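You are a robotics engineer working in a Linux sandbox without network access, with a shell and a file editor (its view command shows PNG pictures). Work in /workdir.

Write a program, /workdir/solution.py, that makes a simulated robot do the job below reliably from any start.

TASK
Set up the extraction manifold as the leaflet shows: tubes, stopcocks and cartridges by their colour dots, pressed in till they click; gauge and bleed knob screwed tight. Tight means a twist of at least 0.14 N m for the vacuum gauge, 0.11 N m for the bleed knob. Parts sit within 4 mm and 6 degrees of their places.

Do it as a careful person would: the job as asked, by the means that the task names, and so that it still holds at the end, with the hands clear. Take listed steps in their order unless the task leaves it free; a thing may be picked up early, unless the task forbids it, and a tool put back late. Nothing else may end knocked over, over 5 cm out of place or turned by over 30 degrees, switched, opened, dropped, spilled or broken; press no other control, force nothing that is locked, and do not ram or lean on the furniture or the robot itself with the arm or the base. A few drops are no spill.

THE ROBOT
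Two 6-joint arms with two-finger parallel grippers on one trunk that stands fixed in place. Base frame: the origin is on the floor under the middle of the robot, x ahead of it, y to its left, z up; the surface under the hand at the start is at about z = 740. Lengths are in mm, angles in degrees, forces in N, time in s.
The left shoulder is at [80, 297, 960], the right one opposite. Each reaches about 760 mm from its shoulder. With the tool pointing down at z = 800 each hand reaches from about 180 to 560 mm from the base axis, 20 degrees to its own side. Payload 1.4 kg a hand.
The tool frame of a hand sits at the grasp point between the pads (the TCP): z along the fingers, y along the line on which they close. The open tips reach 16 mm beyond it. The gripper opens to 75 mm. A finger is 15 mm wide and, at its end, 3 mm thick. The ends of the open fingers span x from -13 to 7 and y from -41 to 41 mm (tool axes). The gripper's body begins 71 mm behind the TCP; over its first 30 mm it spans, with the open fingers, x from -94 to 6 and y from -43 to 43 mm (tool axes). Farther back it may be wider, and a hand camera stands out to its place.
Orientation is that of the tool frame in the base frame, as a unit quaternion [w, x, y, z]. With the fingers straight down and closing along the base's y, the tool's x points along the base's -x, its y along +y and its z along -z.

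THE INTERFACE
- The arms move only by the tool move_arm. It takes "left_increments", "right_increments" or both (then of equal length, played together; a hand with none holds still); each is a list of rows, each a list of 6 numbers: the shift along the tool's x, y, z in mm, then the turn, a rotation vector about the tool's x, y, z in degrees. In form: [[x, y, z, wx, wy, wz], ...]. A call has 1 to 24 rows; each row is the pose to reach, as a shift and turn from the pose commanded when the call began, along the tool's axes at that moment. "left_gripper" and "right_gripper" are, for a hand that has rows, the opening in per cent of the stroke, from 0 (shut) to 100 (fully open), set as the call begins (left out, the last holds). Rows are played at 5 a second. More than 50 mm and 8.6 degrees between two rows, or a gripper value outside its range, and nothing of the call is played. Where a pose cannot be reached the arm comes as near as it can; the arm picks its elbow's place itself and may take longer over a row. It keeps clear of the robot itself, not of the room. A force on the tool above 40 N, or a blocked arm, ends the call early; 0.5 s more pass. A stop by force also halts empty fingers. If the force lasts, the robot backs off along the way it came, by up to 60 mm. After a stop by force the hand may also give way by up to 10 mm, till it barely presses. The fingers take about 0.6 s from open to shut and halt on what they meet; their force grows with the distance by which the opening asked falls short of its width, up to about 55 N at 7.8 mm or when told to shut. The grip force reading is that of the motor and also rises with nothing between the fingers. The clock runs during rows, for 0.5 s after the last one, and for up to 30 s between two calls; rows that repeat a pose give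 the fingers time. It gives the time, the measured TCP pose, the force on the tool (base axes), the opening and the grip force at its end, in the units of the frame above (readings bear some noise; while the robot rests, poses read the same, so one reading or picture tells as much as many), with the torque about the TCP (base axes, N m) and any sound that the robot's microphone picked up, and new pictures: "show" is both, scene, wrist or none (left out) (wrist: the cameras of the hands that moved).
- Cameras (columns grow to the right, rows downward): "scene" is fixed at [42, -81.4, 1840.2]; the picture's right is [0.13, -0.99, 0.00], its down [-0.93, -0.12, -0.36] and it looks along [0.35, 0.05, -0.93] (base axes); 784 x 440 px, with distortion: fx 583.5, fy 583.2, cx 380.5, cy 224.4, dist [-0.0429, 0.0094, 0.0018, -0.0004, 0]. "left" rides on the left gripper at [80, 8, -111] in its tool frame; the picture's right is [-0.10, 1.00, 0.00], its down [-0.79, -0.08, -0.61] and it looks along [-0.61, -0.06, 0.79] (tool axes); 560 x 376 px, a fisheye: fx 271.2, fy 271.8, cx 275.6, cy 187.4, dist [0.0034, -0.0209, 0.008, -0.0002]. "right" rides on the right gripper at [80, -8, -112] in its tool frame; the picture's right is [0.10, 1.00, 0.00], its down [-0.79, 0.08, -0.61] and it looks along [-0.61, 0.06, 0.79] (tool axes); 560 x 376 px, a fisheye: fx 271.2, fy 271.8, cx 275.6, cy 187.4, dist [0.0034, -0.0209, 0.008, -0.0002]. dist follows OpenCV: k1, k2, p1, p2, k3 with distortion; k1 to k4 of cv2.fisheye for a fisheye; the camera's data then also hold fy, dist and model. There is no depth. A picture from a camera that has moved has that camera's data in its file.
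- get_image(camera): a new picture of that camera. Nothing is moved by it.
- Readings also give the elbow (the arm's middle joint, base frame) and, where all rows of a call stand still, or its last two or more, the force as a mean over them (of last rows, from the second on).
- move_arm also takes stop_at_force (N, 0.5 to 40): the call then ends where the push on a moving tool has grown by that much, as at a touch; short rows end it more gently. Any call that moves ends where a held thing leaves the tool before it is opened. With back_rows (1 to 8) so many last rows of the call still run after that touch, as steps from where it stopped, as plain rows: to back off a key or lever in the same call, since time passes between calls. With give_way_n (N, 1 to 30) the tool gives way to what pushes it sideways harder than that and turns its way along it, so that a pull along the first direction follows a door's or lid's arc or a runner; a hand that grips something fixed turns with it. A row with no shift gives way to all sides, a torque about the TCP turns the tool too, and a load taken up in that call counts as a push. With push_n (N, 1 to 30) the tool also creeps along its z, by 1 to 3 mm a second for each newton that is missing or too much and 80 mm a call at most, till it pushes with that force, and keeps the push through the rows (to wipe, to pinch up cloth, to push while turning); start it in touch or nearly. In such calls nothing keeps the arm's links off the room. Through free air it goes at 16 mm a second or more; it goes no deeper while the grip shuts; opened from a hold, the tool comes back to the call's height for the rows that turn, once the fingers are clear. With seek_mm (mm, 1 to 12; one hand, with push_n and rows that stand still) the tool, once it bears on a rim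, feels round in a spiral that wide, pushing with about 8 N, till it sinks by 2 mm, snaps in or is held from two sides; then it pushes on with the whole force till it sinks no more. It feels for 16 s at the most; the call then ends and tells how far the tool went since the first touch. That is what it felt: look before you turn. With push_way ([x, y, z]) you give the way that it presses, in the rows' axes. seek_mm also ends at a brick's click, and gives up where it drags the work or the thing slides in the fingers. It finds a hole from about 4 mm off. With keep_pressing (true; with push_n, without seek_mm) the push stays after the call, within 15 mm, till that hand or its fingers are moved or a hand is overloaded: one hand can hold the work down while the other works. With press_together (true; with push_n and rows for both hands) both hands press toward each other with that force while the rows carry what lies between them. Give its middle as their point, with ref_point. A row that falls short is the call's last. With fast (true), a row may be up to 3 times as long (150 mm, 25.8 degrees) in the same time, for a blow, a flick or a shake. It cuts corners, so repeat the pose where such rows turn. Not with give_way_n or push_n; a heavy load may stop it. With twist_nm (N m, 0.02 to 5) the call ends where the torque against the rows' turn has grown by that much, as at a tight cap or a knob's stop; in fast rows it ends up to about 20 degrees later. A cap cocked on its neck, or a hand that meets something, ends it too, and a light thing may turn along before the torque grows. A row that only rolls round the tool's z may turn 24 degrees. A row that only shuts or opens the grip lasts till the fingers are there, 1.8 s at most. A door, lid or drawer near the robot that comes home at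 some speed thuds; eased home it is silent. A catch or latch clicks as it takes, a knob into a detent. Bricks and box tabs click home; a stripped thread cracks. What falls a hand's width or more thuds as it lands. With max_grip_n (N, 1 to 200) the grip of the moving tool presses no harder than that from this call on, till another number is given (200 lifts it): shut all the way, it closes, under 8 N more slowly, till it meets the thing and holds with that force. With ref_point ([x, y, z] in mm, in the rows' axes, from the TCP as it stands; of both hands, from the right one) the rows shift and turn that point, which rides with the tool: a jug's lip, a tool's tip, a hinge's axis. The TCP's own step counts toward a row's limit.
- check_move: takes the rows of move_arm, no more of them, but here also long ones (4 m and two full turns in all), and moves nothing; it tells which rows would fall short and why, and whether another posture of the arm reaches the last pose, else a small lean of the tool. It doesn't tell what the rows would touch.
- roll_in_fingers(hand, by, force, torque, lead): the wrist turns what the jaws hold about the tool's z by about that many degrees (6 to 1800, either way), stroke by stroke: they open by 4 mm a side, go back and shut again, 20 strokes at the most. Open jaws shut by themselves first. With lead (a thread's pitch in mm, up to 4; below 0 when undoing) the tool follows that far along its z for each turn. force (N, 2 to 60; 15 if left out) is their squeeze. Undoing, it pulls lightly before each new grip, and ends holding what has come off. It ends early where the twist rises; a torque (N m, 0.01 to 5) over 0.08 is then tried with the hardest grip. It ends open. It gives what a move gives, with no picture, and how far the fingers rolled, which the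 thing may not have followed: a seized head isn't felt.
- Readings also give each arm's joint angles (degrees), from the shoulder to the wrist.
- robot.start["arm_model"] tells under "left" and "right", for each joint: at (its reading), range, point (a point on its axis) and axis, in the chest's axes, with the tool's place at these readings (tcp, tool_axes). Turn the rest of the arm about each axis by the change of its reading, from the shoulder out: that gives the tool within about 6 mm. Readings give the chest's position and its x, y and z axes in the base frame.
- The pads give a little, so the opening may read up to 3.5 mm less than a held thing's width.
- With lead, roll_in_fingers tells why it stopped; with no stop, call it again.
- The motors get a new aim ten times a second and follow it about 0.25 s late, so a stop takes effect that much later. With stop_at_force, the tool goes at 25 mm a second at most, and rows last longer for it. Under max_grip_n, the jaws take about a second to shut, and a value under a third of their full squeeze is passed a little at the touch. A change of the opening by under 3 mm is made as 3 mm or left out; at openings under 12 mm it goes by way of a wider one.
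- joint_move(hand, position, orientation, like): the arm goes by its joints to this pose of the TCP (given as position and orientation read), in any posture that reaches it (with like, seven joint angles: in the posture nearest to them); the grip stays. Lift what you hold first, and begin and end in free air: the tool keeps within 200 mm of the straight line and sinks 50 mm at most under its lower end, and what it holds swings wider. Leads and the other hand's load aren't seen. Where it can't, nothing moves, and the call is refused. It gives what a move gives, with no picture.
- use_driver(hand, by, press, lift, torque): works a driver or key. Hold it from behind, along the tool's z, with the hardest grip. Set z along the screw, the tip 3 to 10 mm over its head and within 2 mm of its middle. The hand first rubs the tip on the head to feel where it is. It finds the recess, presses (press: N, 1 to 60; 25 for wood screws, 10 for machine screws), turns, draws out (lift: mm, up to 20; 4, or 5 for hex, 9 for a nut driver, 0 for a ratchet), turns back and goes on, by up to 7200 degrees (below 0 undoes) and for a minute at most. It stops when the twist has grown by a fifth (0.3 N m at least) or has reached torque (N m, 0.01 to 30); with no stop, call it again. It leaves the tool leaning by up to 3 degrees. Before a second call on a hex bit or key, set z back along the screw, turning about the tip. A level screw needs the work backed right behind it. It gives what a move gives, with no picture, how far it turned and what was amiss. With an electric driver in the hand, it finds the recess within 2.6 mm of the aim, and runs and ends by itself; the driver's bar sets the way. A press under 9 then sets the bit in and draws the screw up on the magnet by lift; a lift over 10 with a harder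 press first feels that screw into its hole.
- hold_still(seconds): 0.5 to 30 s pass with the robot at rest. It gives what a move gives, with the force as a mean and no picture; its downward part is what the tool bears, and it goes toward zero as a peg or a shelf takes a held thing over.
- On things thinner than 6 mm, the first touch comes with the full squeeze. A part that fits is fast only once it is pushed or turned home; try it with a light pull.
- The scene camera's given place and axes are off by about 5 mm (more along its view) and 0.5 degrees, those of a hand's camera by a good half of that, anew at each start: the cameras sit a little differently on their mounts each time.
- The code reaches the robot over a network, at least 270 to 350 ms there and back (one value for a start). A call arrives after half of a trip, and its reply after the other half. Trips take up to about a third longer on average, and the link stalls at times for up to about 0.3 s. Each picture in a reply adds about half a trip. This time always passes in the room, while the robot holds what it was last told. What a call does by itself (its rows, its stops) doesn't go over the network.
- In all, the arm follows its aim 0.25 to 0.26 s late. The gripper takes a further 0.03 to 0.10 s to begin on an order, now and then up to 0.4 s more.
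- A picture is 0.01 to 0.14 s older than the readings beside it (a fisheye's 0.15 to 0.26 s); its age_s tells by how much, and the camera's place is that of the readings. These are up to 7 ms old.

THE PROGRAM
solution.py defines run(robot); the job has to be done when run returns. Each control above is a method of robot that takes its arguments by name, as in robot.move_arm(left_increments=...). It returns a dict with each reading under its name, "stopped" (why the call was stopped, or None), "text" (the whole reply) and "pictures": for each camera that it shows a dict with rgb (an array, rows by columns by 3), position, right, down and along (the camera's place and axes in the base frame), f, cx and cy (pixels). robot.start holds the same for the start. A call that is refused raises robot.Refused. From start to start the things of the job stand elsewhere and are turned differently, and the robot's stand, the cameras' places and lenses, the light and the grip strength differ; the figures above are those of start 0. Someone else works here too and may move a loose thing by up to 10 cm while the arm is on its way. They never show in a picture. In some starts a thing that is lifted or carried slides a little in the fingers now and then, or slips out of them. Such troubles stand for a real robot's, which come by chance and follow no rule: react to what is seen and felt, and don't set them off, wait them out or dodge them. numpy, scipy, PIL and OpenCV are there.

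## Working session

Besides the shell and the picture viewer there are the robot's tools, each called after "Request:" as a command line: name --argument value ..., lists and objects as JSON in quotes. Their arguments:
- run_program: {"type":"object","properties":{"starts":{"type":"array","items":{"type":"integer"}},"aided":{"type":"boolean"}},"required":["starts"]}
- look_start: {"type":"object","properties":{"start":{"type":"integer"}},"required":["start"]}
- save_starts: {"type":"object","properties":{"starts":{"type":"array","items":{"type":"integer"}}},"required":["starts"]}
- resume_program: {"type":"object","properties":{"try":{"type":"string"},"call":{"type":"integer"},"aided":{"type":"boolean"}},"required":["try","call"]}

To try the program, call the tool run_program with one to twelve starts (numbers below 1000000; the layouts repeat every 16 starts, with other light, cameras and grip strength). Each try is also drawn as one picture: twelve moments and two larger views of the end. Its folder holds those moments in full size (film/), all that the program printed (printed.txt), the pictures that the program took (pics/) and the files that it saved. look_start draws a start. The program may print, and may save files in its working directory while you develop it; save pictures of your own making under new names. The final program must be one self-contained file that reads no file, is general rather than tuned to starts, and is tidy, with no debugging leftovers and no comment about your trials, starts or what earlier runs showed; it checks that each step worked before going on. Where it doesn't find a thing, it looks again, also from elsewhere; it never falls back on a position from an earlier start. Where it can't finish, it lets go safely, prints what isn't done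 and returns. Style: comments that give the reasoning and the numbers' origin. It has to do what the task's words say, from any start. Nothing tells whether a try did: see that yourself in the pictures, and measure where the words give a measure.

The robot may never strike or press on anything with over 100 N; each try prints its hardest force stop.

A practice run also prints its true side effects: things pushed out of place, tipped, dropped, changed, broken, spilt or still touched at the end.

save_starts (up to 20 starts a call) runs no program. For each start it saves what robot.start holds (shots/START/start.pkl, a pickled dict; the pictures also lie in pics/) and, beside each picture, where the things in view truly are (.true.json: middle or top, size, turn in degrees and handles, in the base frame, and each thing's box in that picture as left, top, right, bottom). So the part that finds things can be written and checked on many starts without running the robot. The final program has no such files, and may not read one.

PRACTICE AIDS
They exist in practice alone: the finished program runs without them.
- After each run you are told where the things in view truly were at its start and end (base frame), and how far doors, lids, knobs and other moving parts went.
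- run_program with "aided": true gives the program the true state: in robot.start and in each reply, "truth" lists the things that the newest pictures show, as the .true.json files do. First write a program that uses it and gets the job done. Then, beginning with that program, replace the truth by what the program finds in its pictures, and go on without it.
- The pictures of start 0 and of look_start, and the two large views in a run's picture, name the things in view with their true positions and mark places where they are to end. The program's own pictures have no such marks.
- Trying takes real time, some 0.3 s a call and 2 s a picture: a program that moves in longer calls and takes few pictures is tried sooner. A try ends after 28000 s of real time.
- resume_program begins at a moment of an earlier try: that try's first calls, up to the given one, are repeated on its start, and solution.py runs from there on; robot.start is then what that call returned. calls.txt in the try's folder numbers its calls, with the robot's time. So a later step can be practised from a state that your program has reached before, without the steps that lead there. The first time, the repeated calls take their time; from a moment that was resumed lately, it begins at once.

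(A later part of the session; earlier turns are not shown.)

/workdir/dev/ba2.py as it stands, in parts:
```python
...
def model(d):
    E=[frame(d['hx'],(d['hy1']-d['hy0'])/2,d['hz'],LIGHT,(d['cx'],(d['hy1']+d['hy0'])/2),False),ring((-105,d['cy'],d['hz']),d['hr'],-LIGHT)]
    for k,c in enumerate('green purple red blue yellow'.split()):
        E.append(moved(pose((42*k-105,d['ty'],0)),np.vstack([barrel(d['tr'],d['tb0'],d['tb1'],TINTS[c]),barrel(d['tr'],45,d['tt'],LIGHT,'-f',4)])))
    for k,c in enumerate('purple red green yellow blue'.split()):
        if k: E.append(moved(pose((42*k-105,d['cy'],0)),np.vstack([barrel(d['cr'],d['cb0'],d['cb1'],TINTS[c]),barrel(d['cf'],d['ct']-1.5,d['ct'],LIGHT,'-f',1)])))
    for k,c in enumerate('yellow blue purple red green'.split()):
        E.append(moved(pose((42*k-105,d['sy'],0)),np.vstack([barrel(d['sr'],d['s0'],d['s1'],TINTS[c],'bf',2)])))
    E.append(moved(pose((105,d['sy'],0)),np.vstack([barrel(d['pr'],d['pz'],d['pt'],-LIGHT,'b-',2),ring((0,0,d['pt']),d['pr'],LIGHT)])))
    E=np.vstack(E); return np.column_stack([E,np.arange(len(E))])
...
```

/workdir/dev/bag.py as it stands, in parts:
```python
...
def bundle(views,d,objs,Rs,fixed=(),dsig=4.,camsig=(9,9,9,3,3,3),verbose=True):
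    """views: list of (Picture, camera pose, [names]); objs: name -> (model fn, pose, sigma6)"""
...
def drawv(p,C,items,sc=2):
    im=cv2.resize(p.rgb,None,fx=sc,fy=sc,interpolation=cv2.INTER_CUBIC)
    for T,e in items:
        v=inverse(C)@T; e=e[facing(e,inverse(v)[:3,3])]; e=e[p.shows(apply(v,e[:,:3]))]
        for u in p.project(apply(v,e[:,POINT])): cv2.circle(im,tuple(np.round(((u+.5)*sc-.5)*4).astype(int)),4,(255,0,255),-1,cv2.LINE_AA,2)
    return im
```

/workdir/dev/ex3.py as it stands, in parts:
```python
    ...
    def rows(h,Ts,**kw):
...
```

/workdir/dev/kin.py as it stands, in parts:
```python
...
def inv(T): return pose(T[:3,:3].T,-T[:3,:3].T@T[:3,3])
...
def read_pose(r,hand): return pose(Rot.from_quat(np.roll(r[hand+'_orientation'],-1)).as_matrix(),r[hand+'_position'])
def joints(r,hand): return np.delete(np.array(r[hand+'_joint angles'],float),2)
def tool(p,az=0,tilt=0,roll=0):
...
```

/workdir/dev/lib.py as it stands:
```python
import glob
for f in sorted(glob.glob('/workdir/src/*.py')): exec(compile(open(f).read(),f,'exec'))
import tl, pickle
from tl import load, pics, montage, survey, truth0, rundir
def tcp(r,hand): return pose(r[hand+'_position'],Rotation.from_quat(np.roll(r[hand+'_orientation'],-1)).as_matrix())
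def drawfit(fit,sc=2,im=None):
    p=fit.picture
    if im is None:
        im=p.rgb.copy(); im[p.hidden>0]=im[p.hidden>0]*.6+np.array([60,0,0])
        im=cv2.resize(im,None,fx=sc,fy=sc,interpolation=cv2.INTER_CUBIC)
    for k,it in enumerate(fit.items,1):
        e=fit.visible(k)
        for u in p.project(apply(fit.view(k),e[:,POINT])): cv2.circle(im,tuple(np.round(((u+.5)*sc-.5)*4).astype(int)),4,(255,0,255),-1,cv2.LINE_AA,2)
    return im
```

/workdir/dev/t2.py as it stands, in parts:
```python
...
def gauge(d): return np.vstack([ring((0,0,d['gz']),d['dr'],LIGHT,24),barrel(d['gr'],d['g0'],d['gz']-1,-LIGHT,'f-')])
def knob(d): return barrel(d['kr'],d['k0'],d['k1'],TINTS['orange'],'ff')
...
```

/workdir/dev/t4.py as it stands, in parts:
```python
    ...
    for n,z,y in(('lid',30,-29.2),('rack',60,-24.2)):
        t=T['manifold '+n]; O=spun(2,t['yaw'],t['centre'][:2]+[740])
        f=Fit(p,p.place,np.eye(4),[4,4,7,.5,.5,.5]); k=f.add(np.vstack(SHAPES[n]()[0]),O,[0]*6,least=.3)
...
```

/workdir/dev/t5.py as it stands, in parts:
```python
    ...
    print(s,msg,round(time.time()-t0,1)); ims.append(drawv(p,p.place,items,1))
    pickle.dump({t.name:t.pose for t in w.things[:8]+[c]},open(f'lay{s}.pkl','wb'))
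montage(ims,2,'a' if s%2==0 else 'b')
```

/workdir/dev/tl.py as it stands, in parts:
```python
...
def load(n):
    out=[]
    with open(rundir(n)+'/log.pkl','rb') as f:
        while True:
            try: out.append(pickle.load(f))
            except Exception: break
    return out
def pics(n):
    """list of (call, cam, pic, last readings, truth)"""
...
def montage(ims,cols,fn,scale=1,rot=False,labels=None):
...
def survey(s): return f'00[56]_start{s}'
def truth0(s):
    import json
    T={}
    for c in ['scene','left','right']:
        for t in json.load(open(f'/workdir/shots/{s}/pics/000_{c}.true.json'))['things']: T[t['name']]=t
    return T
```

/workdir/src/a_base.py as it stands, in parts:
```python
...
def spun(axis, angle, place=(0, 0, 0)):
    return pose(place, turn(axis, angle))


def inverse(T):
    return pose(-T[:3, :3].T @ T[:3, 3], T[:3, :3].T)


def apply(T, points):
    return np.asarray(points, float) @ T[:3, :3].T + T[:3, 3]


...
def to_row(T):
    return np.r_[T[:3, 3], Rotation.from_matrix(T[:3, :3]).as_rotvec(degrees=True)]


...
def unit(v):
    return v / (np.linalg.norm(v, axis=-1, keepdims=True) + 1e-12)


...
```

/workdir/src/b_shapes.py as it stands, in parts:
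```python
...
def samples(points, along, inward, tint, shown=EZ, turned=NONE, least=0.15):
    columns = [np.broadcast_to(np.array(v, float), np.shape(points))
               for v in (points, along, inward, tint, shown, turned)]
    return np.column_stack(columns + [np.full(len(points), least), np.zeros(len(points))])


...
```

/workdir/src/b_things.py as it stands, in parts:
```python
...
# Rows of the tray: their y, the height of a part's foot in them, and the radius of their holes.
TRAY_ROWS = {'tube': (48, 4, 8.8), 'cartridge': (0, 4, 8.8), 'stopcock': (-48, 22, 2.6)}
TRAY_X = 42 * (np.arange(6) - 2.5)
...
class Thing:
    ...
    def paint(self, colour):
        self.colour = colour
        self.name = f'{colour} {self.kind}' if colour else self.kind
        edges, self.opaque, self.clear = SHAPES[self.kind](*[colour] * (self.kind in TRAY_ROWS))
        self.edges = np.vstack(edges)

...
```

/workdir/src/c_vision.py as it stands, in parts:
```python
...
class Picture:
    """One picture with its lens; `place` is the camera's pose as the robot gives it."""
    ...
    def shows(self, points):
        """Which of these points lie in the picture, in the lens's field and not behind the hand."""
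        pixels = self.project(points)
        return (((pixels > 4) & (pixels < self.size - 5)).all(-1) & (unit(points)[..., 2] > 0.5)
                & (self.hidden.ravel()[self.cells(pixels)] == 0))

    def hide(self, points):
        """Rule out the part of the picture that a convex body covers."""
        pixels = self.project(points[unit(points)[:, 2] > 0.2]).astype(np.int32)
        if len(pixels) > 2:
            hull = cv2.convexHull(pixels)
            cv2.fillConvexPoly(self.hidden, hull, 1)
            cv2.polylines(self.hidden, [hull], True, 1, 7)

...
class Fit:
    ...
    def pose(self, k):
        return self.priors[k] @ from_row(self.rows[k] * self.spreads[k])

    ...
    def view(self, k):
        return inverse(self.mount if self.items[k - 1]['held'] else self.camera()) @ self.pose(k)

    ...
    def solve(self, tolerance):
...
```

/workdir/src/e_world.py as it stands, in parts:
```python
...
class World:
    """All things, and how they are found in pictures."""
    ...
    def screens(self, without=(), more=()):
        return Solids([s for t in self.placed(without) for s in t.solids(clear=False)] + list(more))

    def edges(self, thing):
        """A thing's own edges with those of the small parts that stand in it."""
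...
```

View /workdir/v/a.png

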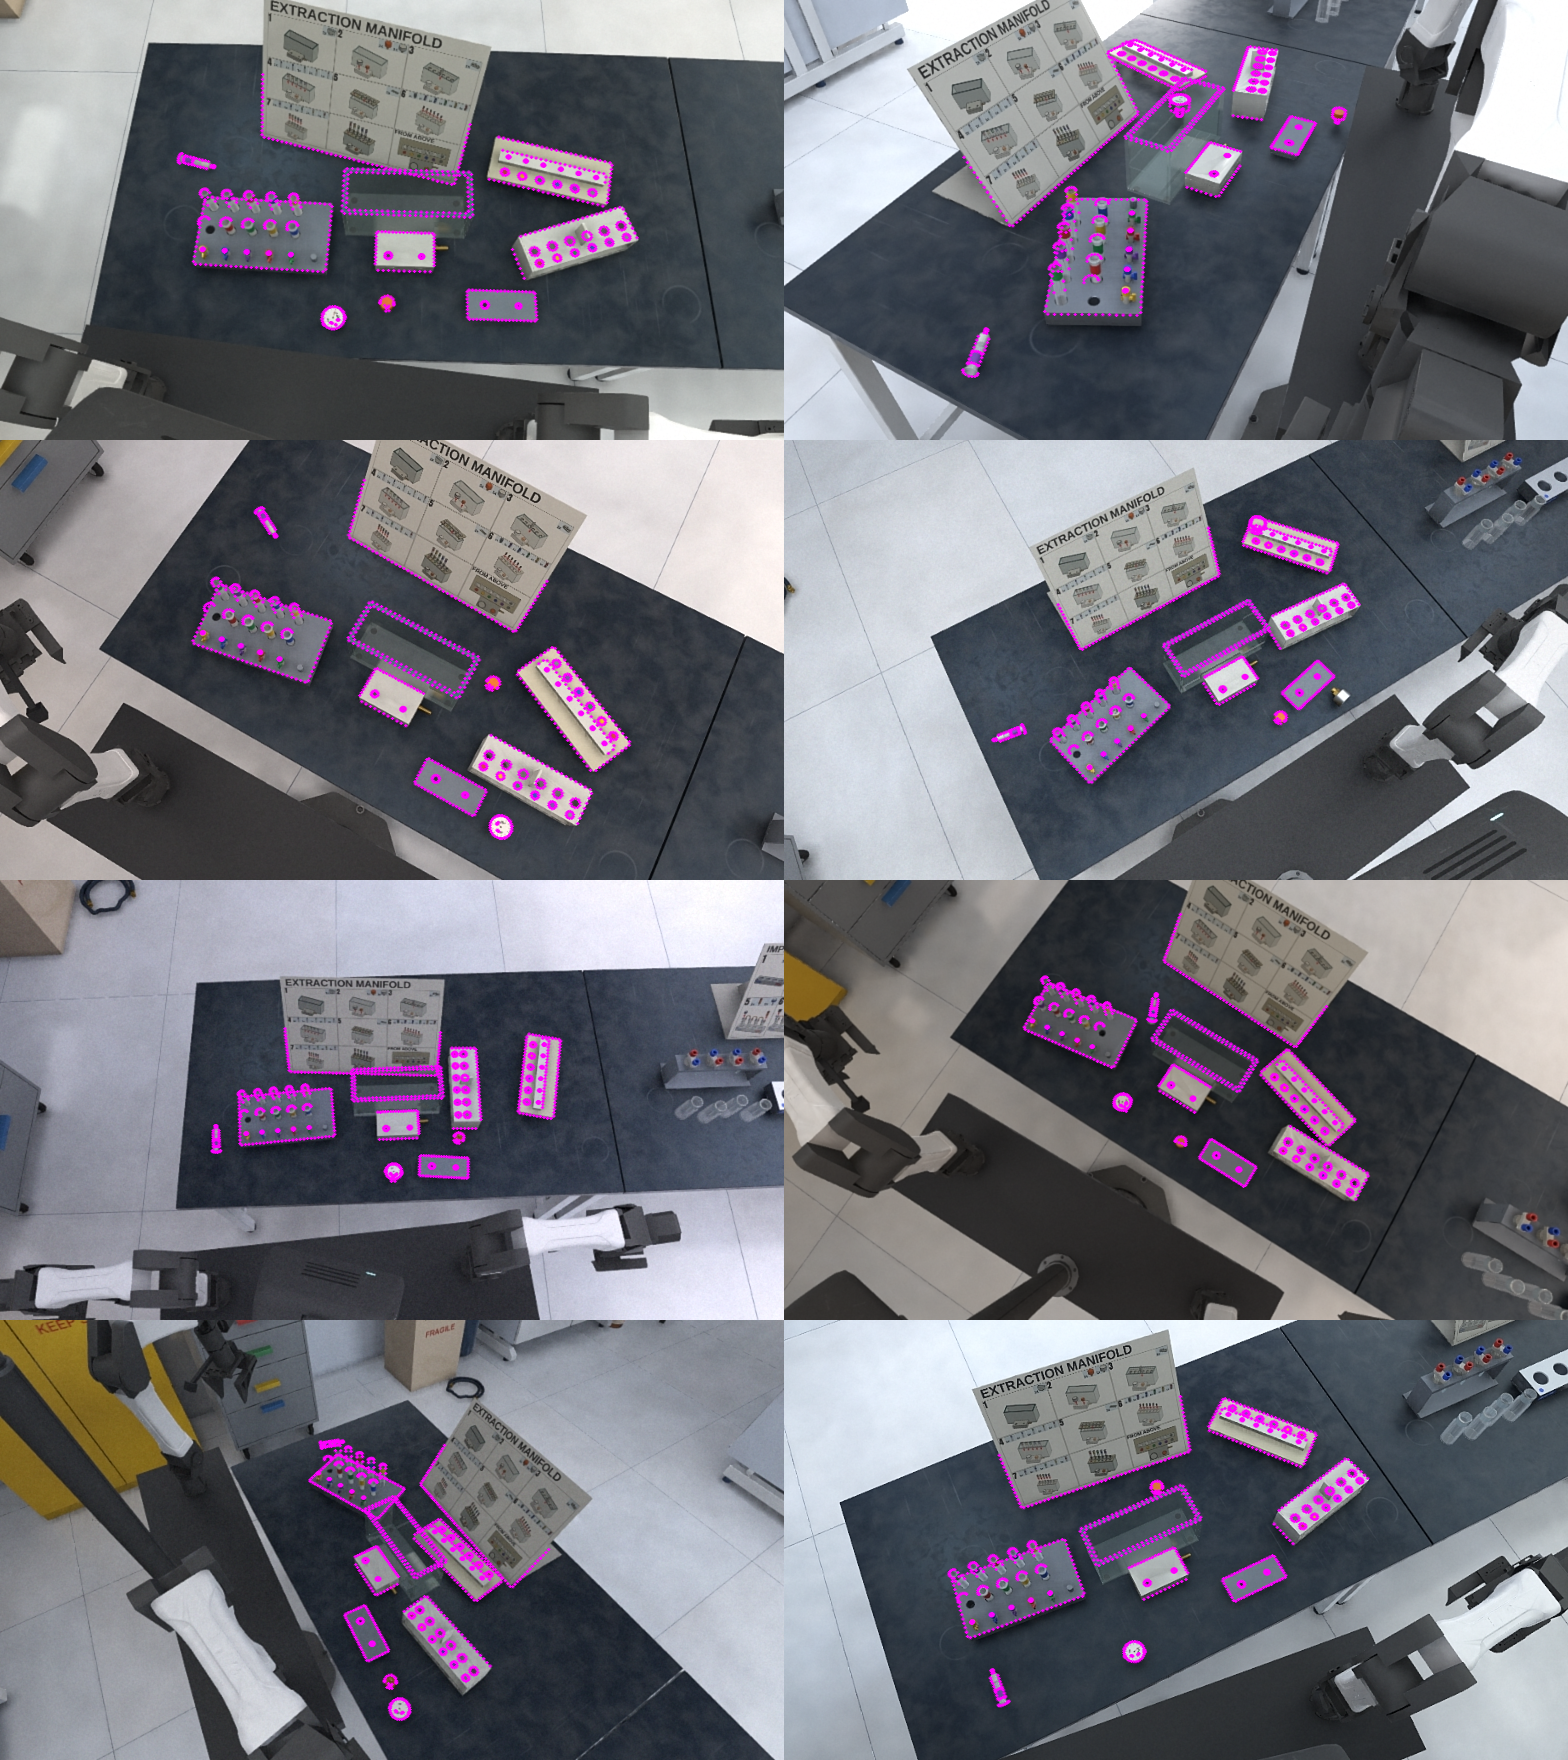

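```bash
cd /workdir/dev; cat > t6.py <<'E'
from bag import *
import time,sys
def hide_hand(p,mount,gap):
    v=inverse(mount)
    for sg in (1,-1):
        F=FINGER*(1,sg,1)+(0,sg*gap/2,0)
        p.hide(apply(v,F[F[:,2]>-31])); p.hide(apply(v,F[F[:,2]<-29]))
    p.hide(apply(v,BODY))
def layout(s):
    L=pickle.load(open(f'lay{s}.pkl','rb')); w=World(); T=truth0(s)
    for t in w.things[:8]: t.pose=L[t.name]
    if s==15: w.gauge.pose=w.knob.pose=None
    if s==6: w.gauge.pose=None
    old={}
    for t in (w.rack,w.lid):
        q=T['manifold '+t.kind]; old[t]=t.pose; t.pose=spun(2,q['yaw'],q['centre'][:2]+[740])
    A=[];B=[]
    for kind,name,order in (('tube','collection tube','green purple red blue yellow'),('stopcock','stopcock','yellow blue purple red green'),('cartridge','extraction cartridge','purple red green yellow blue')):
        for q,x,c in zip(w.parts[kind],TRAY_X,order.split()):
            q.paint(c); q.local=pose((x,*TRAY_ROWS[kind][:2]))
            if f'{c} {name}' in T and kind=='tube': A.append(q.local[:2,3]);B.append(T[f'{c} {name}']['centre'][:2])
    A=np.array(A);B=np.array(B); a=(A-A.mean(0))@[1,1j]; b=(B-B.mean(0))@[1,1j]; yaw=np.degrees(np.angle((b*a.conj()).sum()))
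    w.tray.pose=spun(2,yaw,(0,0,740)); w.tray.pose[:2,3]=B.mean(0)-w.tray.pose[:2,:2]@A.mean(0)
    lying='blue' if s in(5,10) else 'purple'
    for kind in TRAY_ROWS:
        for q in w.parts[kind]:
            if kind=='cartridge' and q.colour==lying: q.pose=L[q.name]
            else: q.pose=w.tray.pose@q.local; q.seat=w.tray
    w.plug.pose=w.tray.pose@pose((105,-48,22)); w.plug.seat=w.tray
    return w
if __name__=='__main__':
  obs=[]
  for s in map(int,sys.argv[1:]):
    w=layout(s); P=pics(survey(s)); t0=time.time()
    p=Picture([p for p in P if p[1]=='scene'][-1][2]); f=Fit(p,p.place,pose(),[4,4,7,.5,.5,.5])
    for t in (w.lid,w.rack,w.tray): f.add(w.edges(t),t.pose,[.3,.3,0,0,0,.3],screens=w.screens())
    for t in (w.tank,w.stand,w.leaflet):
        if t.pose is not None:
            k=f.add(w.edges(t),t.pose,[10,10,0,0,0,1.5],screens=w.screens())
            if k: t.pose=f.pose(k)
    msg=''
    for i,c,pd,r,_ in P:
        if c=='scene': continue
        p=Picture(pd); T=tcp(r,c); mount=inverse(T)@p.place; hide_hand(p,mount,75)
        f=Fit(p,T,mount,[5,5,5,2.5,2.5,2.5]); th=[t for t in w.things[:6] if t.pose is not None]
        n=lambda t:p.shows(apply(inverse(p.place)@t.pose,t.edges[:,:3])).mean()
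        got=''
        for t in sorted(th,key=lambda t:-n(t)*(.3 if t in(w.leaflet,w.stand) else 1)):
            if n(t)<.25: continue
            k=f.add(w.edges(t),t.pose,[.6,.6,0,0,0,.4],screens=w.screens(),least=.55); got+=t.kind[:2] if k else t.kind[:2].upper()
        sd=np.sqrt(np.diag(f.covariance))[:6]*f.spreads[0]
        msg+=' '+got
        if f.items: obs.append((s,c,np.delete(r[c+'_joint angles'],2),f.rows[0]*f.spreads[0],f.covariance[:6,:6]*np.outer(f.spreads[0],f.spreads[0])))
    print(s,msg,round(time.time()-t0))
    pickle.dump({t.name:t.pose for t in w.things},open(f'full{s}.pkl','wb'))
  pickle.dump(obs,open(f'obs{s%2}.pkl','wb'))
E
python3 t6.py 0 2 4 6 8 10 12 14 & python3 t6.py 1 3 5 7 9 11 13 15; wait
```

```text
1  ratrlitastle trtalirale ratalile lirale ratatrlilest liraleta trratalistle litrtale tatrle trtaLIle le talitrralest lileta ratalistle 4
3  ralitatrst talitrle taralistle litarale trratalistLE litrtarale ratalitrstle trtalile tatrle talitrle trleta litatrrastle tatrlile ratalitrlest 3
5  litatrrastle talitrlest liratale lile trtalirale litrleta litatrrale trleta tatrle trtale trle tatrlilest trtale liratatrlest 4
7  tatrlirastle tatrlile litarale lile tatrliralest litale litrtaralest trleta trtale trtale le talitrlest tale litarastle 3
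9  ratrtalist litrtastLE taralistle litalera trratalistle litaraletr trratalistle litrtale trtale trtaLIle trlile litrtarastLE talitrle ratalilest 3
11  trtarast ralitatrst taraLIstle ralileta trtaralist ratalitrle trtarast litrtarale tatrle litatrrastle litrtale ratrlitastle litrtarale taralitrstle 4
13  ratrtalistle litatrstle ralistle lile taralitrstle litale trratalistle trlitale tatrlistle talitrlest litrtale ratrlitastle litatrle ralitastle 4
15  ratrlitaLE talitrLE ratali lile ratatrliLE liLE liratatrle trLE trta trLE LE talitrLE LE taraliLE 2
0  ratatrlistle litatrrastle ratalistle lirale trratalistle litaraletr ratrtalistle trlitale trtale trtalile trle litrtarastle litatrle ratalilest 4
2  ralitatrstle litatrstle ratalilest lile ratrtastLE litrtale ratalitrstle trlitale tatrle LItatrle trle litatrrastle trlitale ratatrlilest 4
4  ratrtalist LItrtarast ralitastle lile ratrtalistle litale trratalistle trtalile tatrlest tatrLIstle tatrLIle LIratrtastle talitrle ratalilest 4
6  ralitrtastle tatrLIle ratalitrstle litale trratalistle litrtale ratrlitastle trtalile trtale trtaLIle trle LItatrrastle trtaLIle ratalitrstle 4
8  litrrasttale taratrle taliratrstle liratale trliratastle litrratale litrtarastle trtarale trtale tatrrale trle ratatrlistle trtarale LItatrrastle 4
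10  ratrtalist liratatrst ratalistle lirale trralitastle litaratrle ratrtalistle trlitale tatrle talitrstle trtalile litrratastle talitrle ratalilesttr 4
12  ratrtastlile taralitrstLE ralitatrstle lile trratalistLE litrtarale ratatrlistle litrtale trtalile litatrLE litrle taralitrstLE litrtaLE ratalitrlest 4
14  ratatrlist taLItrLE ratalistle liraleta trratastle litatrrale ratrtalistle trtalile tatrle taLItrle trLIle LItatrrastLE trtaLILE ratatrlilest 3
```

```bash
cd /workdir/dev; cat > t7.py <<'E'
from bag import *
from scipy.optimize import minimize
obs=pickle.load(open('obs0.pkl','rb'))+pickle.load(open('obs1.pkl','rb'))
G={}
for s,c,q,d,cov in obs: G.setdefault((s,c),[]).append((q,d,cov))
for k in [(0,'right'),(3,'right'),(8,'right'),(10,'left')]:
    print(k)
    for q,d,cov in G[k]: print('  ',q.round(0),d.round(1),np.sqrt(np.diag(cov)).round(1))
D=np.array([o[3] for o in obs]); print(D.mean(0),D.std(0),abs(D).max(0))
def build(k,p):
    Q=np.array([o[0] for o in G[k]]); J=np.vstack([joint_slopes(k[1],q) for q in Q]); n=len(Q)
    d2=((Q[:,None]-Q[None])**2).sum(-1); e=np.exp(p)
    K=J@np.diag(e[:6]**2)@J.T+np.kron(np.ones((n,n)),np.diag(np.r_[[e[6]]*3,[e[7]]*3]**2))+np.kron(np.exp(-d2/2/e[8]**2),np.diag(np.r_[[e[9]]*3,[e[10]]*3]**2))+np.kron(np.eye(n),np.diag(np.r_[[e[11]]*3,[e[12]]*3]**2))
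    K+=(J@np.diag(e[13:19]**2)@J.T)*np.kron(np.exp(-d2/2/e[19]**2),np.ones((6,6)))
    for i,o in enumerate(G[k]): K[6*i:6*i+6,6*i:6*i+6]+=o[2]*.3
    return K,np.concatenate([o[1] for o in G[k]])
def nll(p):
    t=0
    for k in G:
        K,y=build(k,p); L=np.linalg.cholesky(K); z=np.linalg.solve(L,y); t+=.5*z@z+np.log(np.diag(L)).sum()
    return t
JS={}
_js=joint_slopes
def joint_slopes(h,q):
    k=(h,tuple(q))
    if k not in JS: JS[k]=_js(h,q)
    return JS[k]
r=minimize(nll,np.log([.3,.3,.3,1,1,2,2,1,50,1,.5,.5,.2,.1,.1,.1,.1,.1,.1,50]),method='L-BFGS-B',options=dict(maxiter=60)); print(r.fun,np.exp(r.x))
E=[]
for k in G:
    K,y=build(k,r.x); Ki=np.linalg.inv(K)
    for i in range(len(G[k])):
        sl=slice(6*i,6*i+6); E.append(np.linalg.solve(Ki[sl,sl],(Ki@y)[sl]))
print(np.std(E,0),np.median(np.abs(E),0))
E
python3 t7.py
```

```text
(0, 'right')
   [44. 18. 75. 87. 90. 44.] [ 3.  -1.6  1.3  1.1 -1.2 -5. ] [0.7 0.6 0.5 0.1 0.1 0.1]
   [-32.  22.  74.  84.  90. -12.] [ 4.5 -4.4  0.9  0.7 -0.5 -5. ] [0.9 0.7 0.8 0.1 0.1 0.1]
   [-20.  32.  59.  70.  87.  -9.] [ 6.9 -2.1 -1.7  0.6 -0.6 -5. ] [1.2 1.2 1.1 0.3 0.3 0.1]
   [ 4.  9. 90. 80. 90.  3.] [ 2.4 -1.9 -0.4  1.  -0.6 -5. ] [0.6 0.5 0.5 0.1 0.1 0.1]
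   [10. 23. 72. 65. 94. 10.] [ 3.8 -1.1 -2.   1.1 -0.4 -5. ] [0.6 0.6 0.4 0.1 0.1 0.1]
   [32. 23. 73. 84. 90. 32.] [ 2.9 -1.5  0.5  1.1 -0.9 -5. ] [0.6 0.5 0.4 0.1 0.1 0.1]
   [30. 32. 58. 70. 93.  9.] [ 2.2 -0.8  0.   1.1 -0.  -5.1] [0.6 0.5 0.3 0.1 0.1 0.1]
   [ 34.  24.  80.  70.  83. -46.] [-1.4 -4.8  0.8  0.7  0.8 -5.1] [0.6 0.7 0.4 0.1 0.1 0.1]
(3, 'right')
   [44. 16. 83. 80. 90. 43.] [-0.7 -9.1  2.   1.3  1.8 -3. ] [0.9 0.9 0.8 0.1 0.2 0.1]
   [-32.  22.  74.  84.  90. -12.] [ 2.2  5.2  0.6 -1.7  2.3 -3. ] [0.8 0.6 0.8 0.1 0.1 0.1]
   [-20.  32.  58.  70.  87. -10.] [ 5.9  2.5  2.8 -1.4  2.8 -2.7] [0.7 0.7 0.7 0.1 0.1 0.1]
   [ 4. 10. 90. 81. 90.  4.] [ 2.  -1.2  0.5 -0.8  2.4 -3.1] [0.7 0.6 0.7 0.1 0.2 0.1]
   [10. 24. 70. 66. 94.  9.] [ 4.8 -2.8  2.6 -0.3  2.9 -3.2] [0.5 0.5 0.4 0.1 0.1 0.1]
   [32. 23. 72. 84. 90. 32.] [ 0.5 -6.5  1.2  0.7  2.1 -3. ] [0.6 0.7 0.5 0.1 0.1 0.1]
   [30. 32. 58. 70. 93. 10.] [ 4.9 -7.4  3.6 -0.1  3.  -3.2] [0.5 0.6 0.3 0.1 0.1 0.1]
   [ 34.  24.  79.  70.  83. -46.] [ 7.1 -5.7  2.  -2.5  2.  -2.7] [0.8 0.7 0.5 0.1 0.1 0.1]
(8, 'right')
   [44. 17. 82. 81. 90. 44.] [ 1.3  1.6 -0.7 -0.2  0.8  2.6] [0.8 0.8 0.8 0.1 0.2 0.1]
   [-32.  22.  74.  84.  90. -12.] [ 0.1  6.8 -0.9 -1.8  0.1  2.5] [0.7 0.6 0.7 0.1 0.1 0.1]
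   [-20.  32.  59.  70.  86. -10.] [ 2.1  5.4 -0.9 -1.5  0.6  2.5] [0.7 0.6 0.6 0.1 0.1 0.1]
   [ 4. 10. 90. 81. 90.  4.] [ 1.3  4.6 -2.1 -1.3  0.6  2.5] [0.6 0.6 0.6 0.1 0.1 0.1]
   [10. 24. 71. 66. 93.  9.] [ 3.3  4.  -0.9 -1.   0.9  2.4] [0.5 0.5 0.3 0.1 0.1 0.1]
   [32. 23. 73. 84. 90. 32.] [ 1.2  2.5 -1.2 -0.5  0.9  2.5] [0.6 0.6 0.6 0.1 0.1 0.1]
   [30. 33. 58. 70. 93.  9.] [ 4.7  2.1 -0.4 -1.   1.   2.5] [0.5 0.6 0.3 0.1 0.1 0.1]
   [ 34.  24.  80.  70.  83. -46.] [ 6.7  4.1 -0.6 -1.6 -0.1  2.8] [0.7 0.7 0.5 0.1 0.1 0.1]
(10, 'left')
   [  2.  -5. 106.  79.  90.   2.] [-4.5 -2.5  3.8  1.2 -6.1 -0.6] [0.9 0.8 0.7 0.1 0.1 0.1]
   [-21.  14.  84.  82.  90. -21.] [-3.   5.2  2.6 -0.9 -6.2 -0.5] [0.9 0.7 0.7 0.1 0.1 0.1]
   [-14.  25.  68.  67.  85. -13.] [-3.9  3.2 -6.7 -0.4 -5.8 -0.2] [0.8 0.7 0.7 0.1 0.1 0.1]
   [18. 13. 86. 81. 90. 17.] [-1.7 -9.9  3.1  2.5 -5.5 -0.5] [0.7 0.6 0.4 0.  0.1 0.1]
   [14. 25. 78. 63. 93. 14.] [-2.2 -7.7 -3.8  2.1 -5.5 -0.9] [0.5 0.5 0.3 0.1 0.1 0.1]
   [38. 22. 75. 58. 93.  7.] [ -5.6 -18.1  -4.3   1.2  -5.4  -0.6] [0.5 0.7 0.4 0.1 0.1 0.1]
[ 1.43  0.01  0.13 -0.11  0.15 -0.07] [3.21 3.88 3.41 1.49 2.01 2.42] [ 9.91 18.13 12.94  4.41  6.23  5.24]
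383.2879500102878 [  0.09   0.51   0.59   1.12   0.14   2.29   0.66   0.05  79.43   4.57   0.32   0.32   0.06   0.4    0.76   0.09   1.     1.57   0.04 195.44]
[1.31 1.84 1.54 0.21 0.23 0.16] [0.75 0.79 0.7  0.11 0.12 0.1 ]
```

```bash
cd /workdir/dev; cat > t8.py <<'E'
from bag import *
def fingers(d,gap=75):
    E=[]
    for sg in (1,-1):
        g=gap/2
        def L(a,b,inw,n): 
            a=np.array(a)*(1,sg,1);b=np.array(b)*(1,sg,1); return samples(np.linspace(a,b,n),unit(b-a),np.array(inw)*(1,sg,1),-LIGHT,EX,least=-1)
        E+=[L((d['i0'],g+d['iy'],12),(d['i1'],g+d['iy'],-36),(0,1,0),22),L((5,g+d['o0'],12),(5,g+d['o1'],-15),(0,-1,0),12),L((5,g+d['o1'],-15),(5,g+d['o2'],-45),(0,-1,0),14),
            L((d['tx'],g+.8,16),(d['tx'],g+1.7,16),(-1,0,-1),2)]
    return np.vstack(E)
d=dict(i0=-10,i1=-52,iy=0,o0=3,o1=9,o2=20,tx=3)
views=[];objs={}
for s in range(16):
    P=pics(survey(s))
    for h in HANDS:
        Q=[p for p in P if p[1]==h and p[0]>0]
        imgs=np.array([p[2]['rgb'] for p in Q]); pd=dict(Q[0][2]); pd['rgb']=imgs.mean(0).astype(np.uint8)
        p=Picture(pd); views.append((p,inverse(tcp(Q[0][3],h))@p.place,['f']))
ims=[]
V=[]
for p,m,n in views:
    f=Fit(p,pose(),m,[0]*6); k=f.add(fingers(d),pose(),[2.5,2.5,3,.3,.3,.3],held=True,least=0); V.append((p,inverse(f.view(1)),n))
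dd,O,C=bundle(V,d,{'f':(fingers,pose(),[0]*6)},[5,4,3],camsig=(2,2,3,.3,.3,.3))
dd,O,C=bundle([(p,c,n) for (p,_,n),c in zip(views,C)],dd,{'f':(fingers,pose(),[0]*6)},[3,2,2],camsig=(2,2,3,.3,.3,.3))
E=np.array([to_row(c@inverse(v[1])) for c,v in zip(C,views)]); print(E.mean(0),E.std(0)); print(E[::2].mean(0),E[1::2].mean(0)); print(views[0][1],views[1][1],views[5][1])
montage([drawv(views[i][0],C[i],[(pose(),fingers(dd))],3)[::-1,::-1][100:750,300:1450] for i in (0,1,8,21)],2,'a',.8)
E
python3 t8.py
```

```text
Traceback (most recent call last):
  File "/workdir/dev/t8.py", line 23, in <module>
    dd,O,C=bundle(V,d,{'f':(fingers,pose(),[0]*6)},[5,4,3],camsig=(2,2,3,.3,.3,.3))
           ~~~~~~^^^^^^^^^^^^^^^^^^^^^^^^^^^^^^^^^^^^^^^^^^^^^^^^^^^^^^^^^^^^^^^^^^
  File "/workdir/dev/bag.py", line 18, in bundle
    u,a=p.normals(v,e); q,ok=p.find_edges(u,a,e[:,TINT],R); ms.append((j,n,e[ok,19].astype(int),q[ok],a[ok]))
                             ~~~~~~~~~~~~^^^^^^^^^^^^^^^^^
  File "/workdir/src/c_vision.py", line 103, in find_edges
    profile = (profile * edges[:, None, TINT]).sum(2)
               ~~~~~~~~^~~~~~~~~~~~~~~~~~~~~~
ValueError: operands could not be broadcast together with shapes (100,25,3) (100,1,0) 
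```

View /workdir/v/a.png

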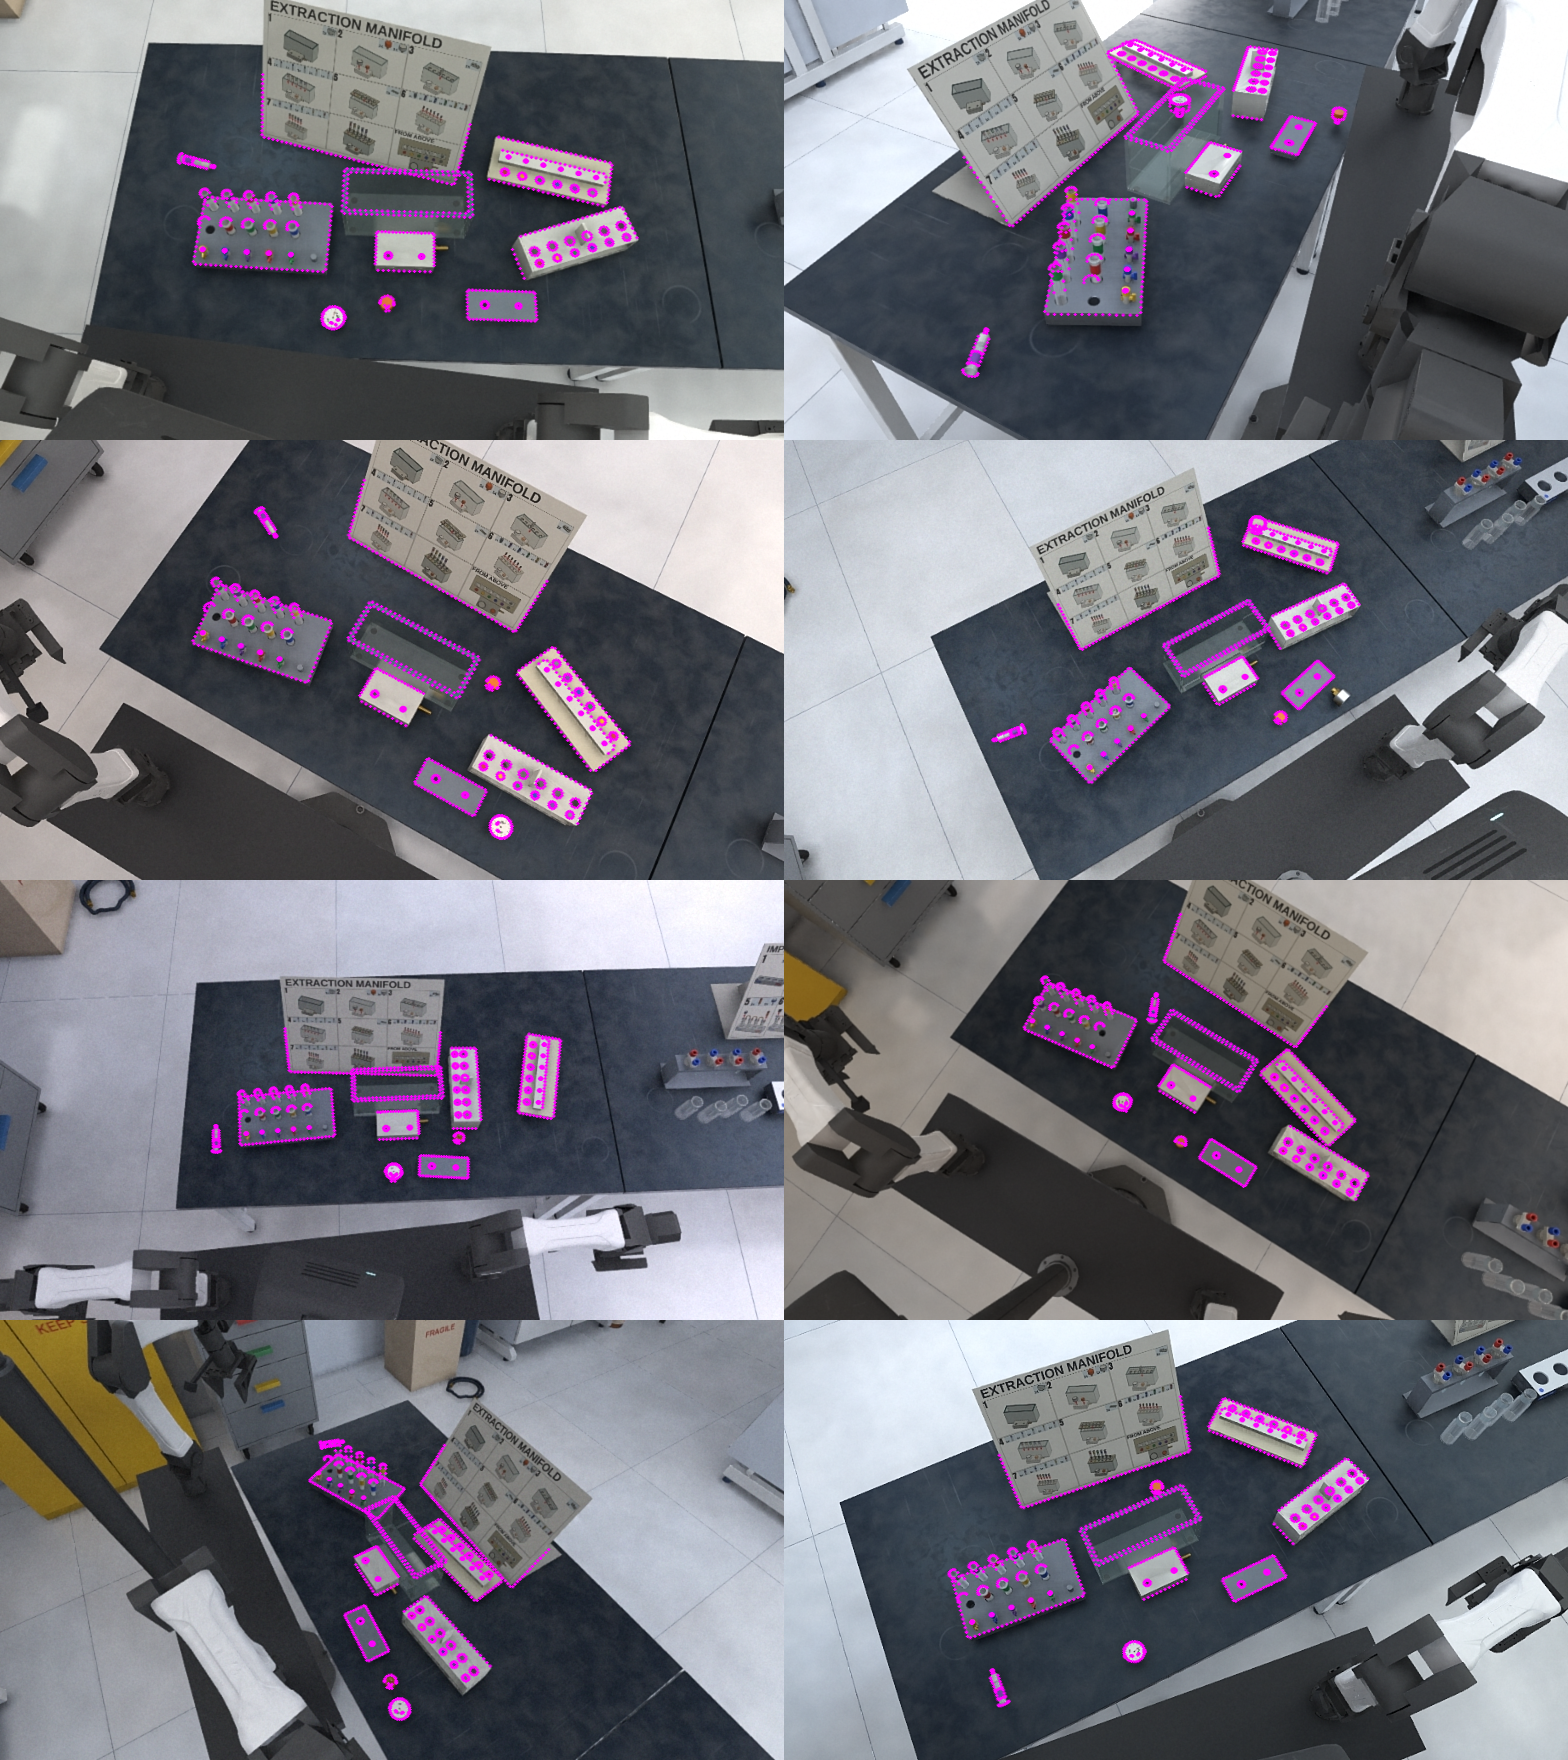

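```bash
cd /workdir/dev; sed -i 's/e\[:,TINT\],R/e,R/; s/e\[ok,19\]/e[ok,20]/' bag.py; python3 t8.py
```

```text
3147 0.12034264663446079 i0=-12.57(0.4) i1=-45.27(0.4) iy=-0.10(0.2) o0=1.30(0.2) o1=6.16(0.2) o2=18.46(0.2) tx=2.49(0.1)
3154 0.10673170724871894 i0=-12.28(0.4) i1=-44.97(0.4) iy=-0.17(0.2) o0=1.21(0.2) o1=5.99(0.2) o2=18.25(0.2) tx=2.30(0.1)
[-3.41 -0.43  0.12 -0.19  0.33 -0.03] [2.43 1.31 2.95 0.2  0.18 0.14]
[-4.33 -0.4  -0.05 -0.23  0.32  0.03] [-2.49 -0.46  0.28 -0.16  0.35 -0.09]
[[  -0.1    -0.79   -0.61   79.48]
 [   0.99   -0.08   -0.06    8.88]
 [  -0.     -0.61    0.79 -111.18]
 [   0.      0.      0.      1.  ]] [[   0.1    -0.79   -0.61   80.2 ]
 [   1.      0.08    0.06   -6.25]
 [  -0.     -0.61    0.79 -112.78]
 [   0.      0.      0.      1.  ]] [[   0.1    -0.79   -0.61   78.73]
 [   1.      0.08    0.06   -7.92]
 [   0.     -0.61    0.79 -111.58]
 [   0.      0.      0.      1.  ]]
```

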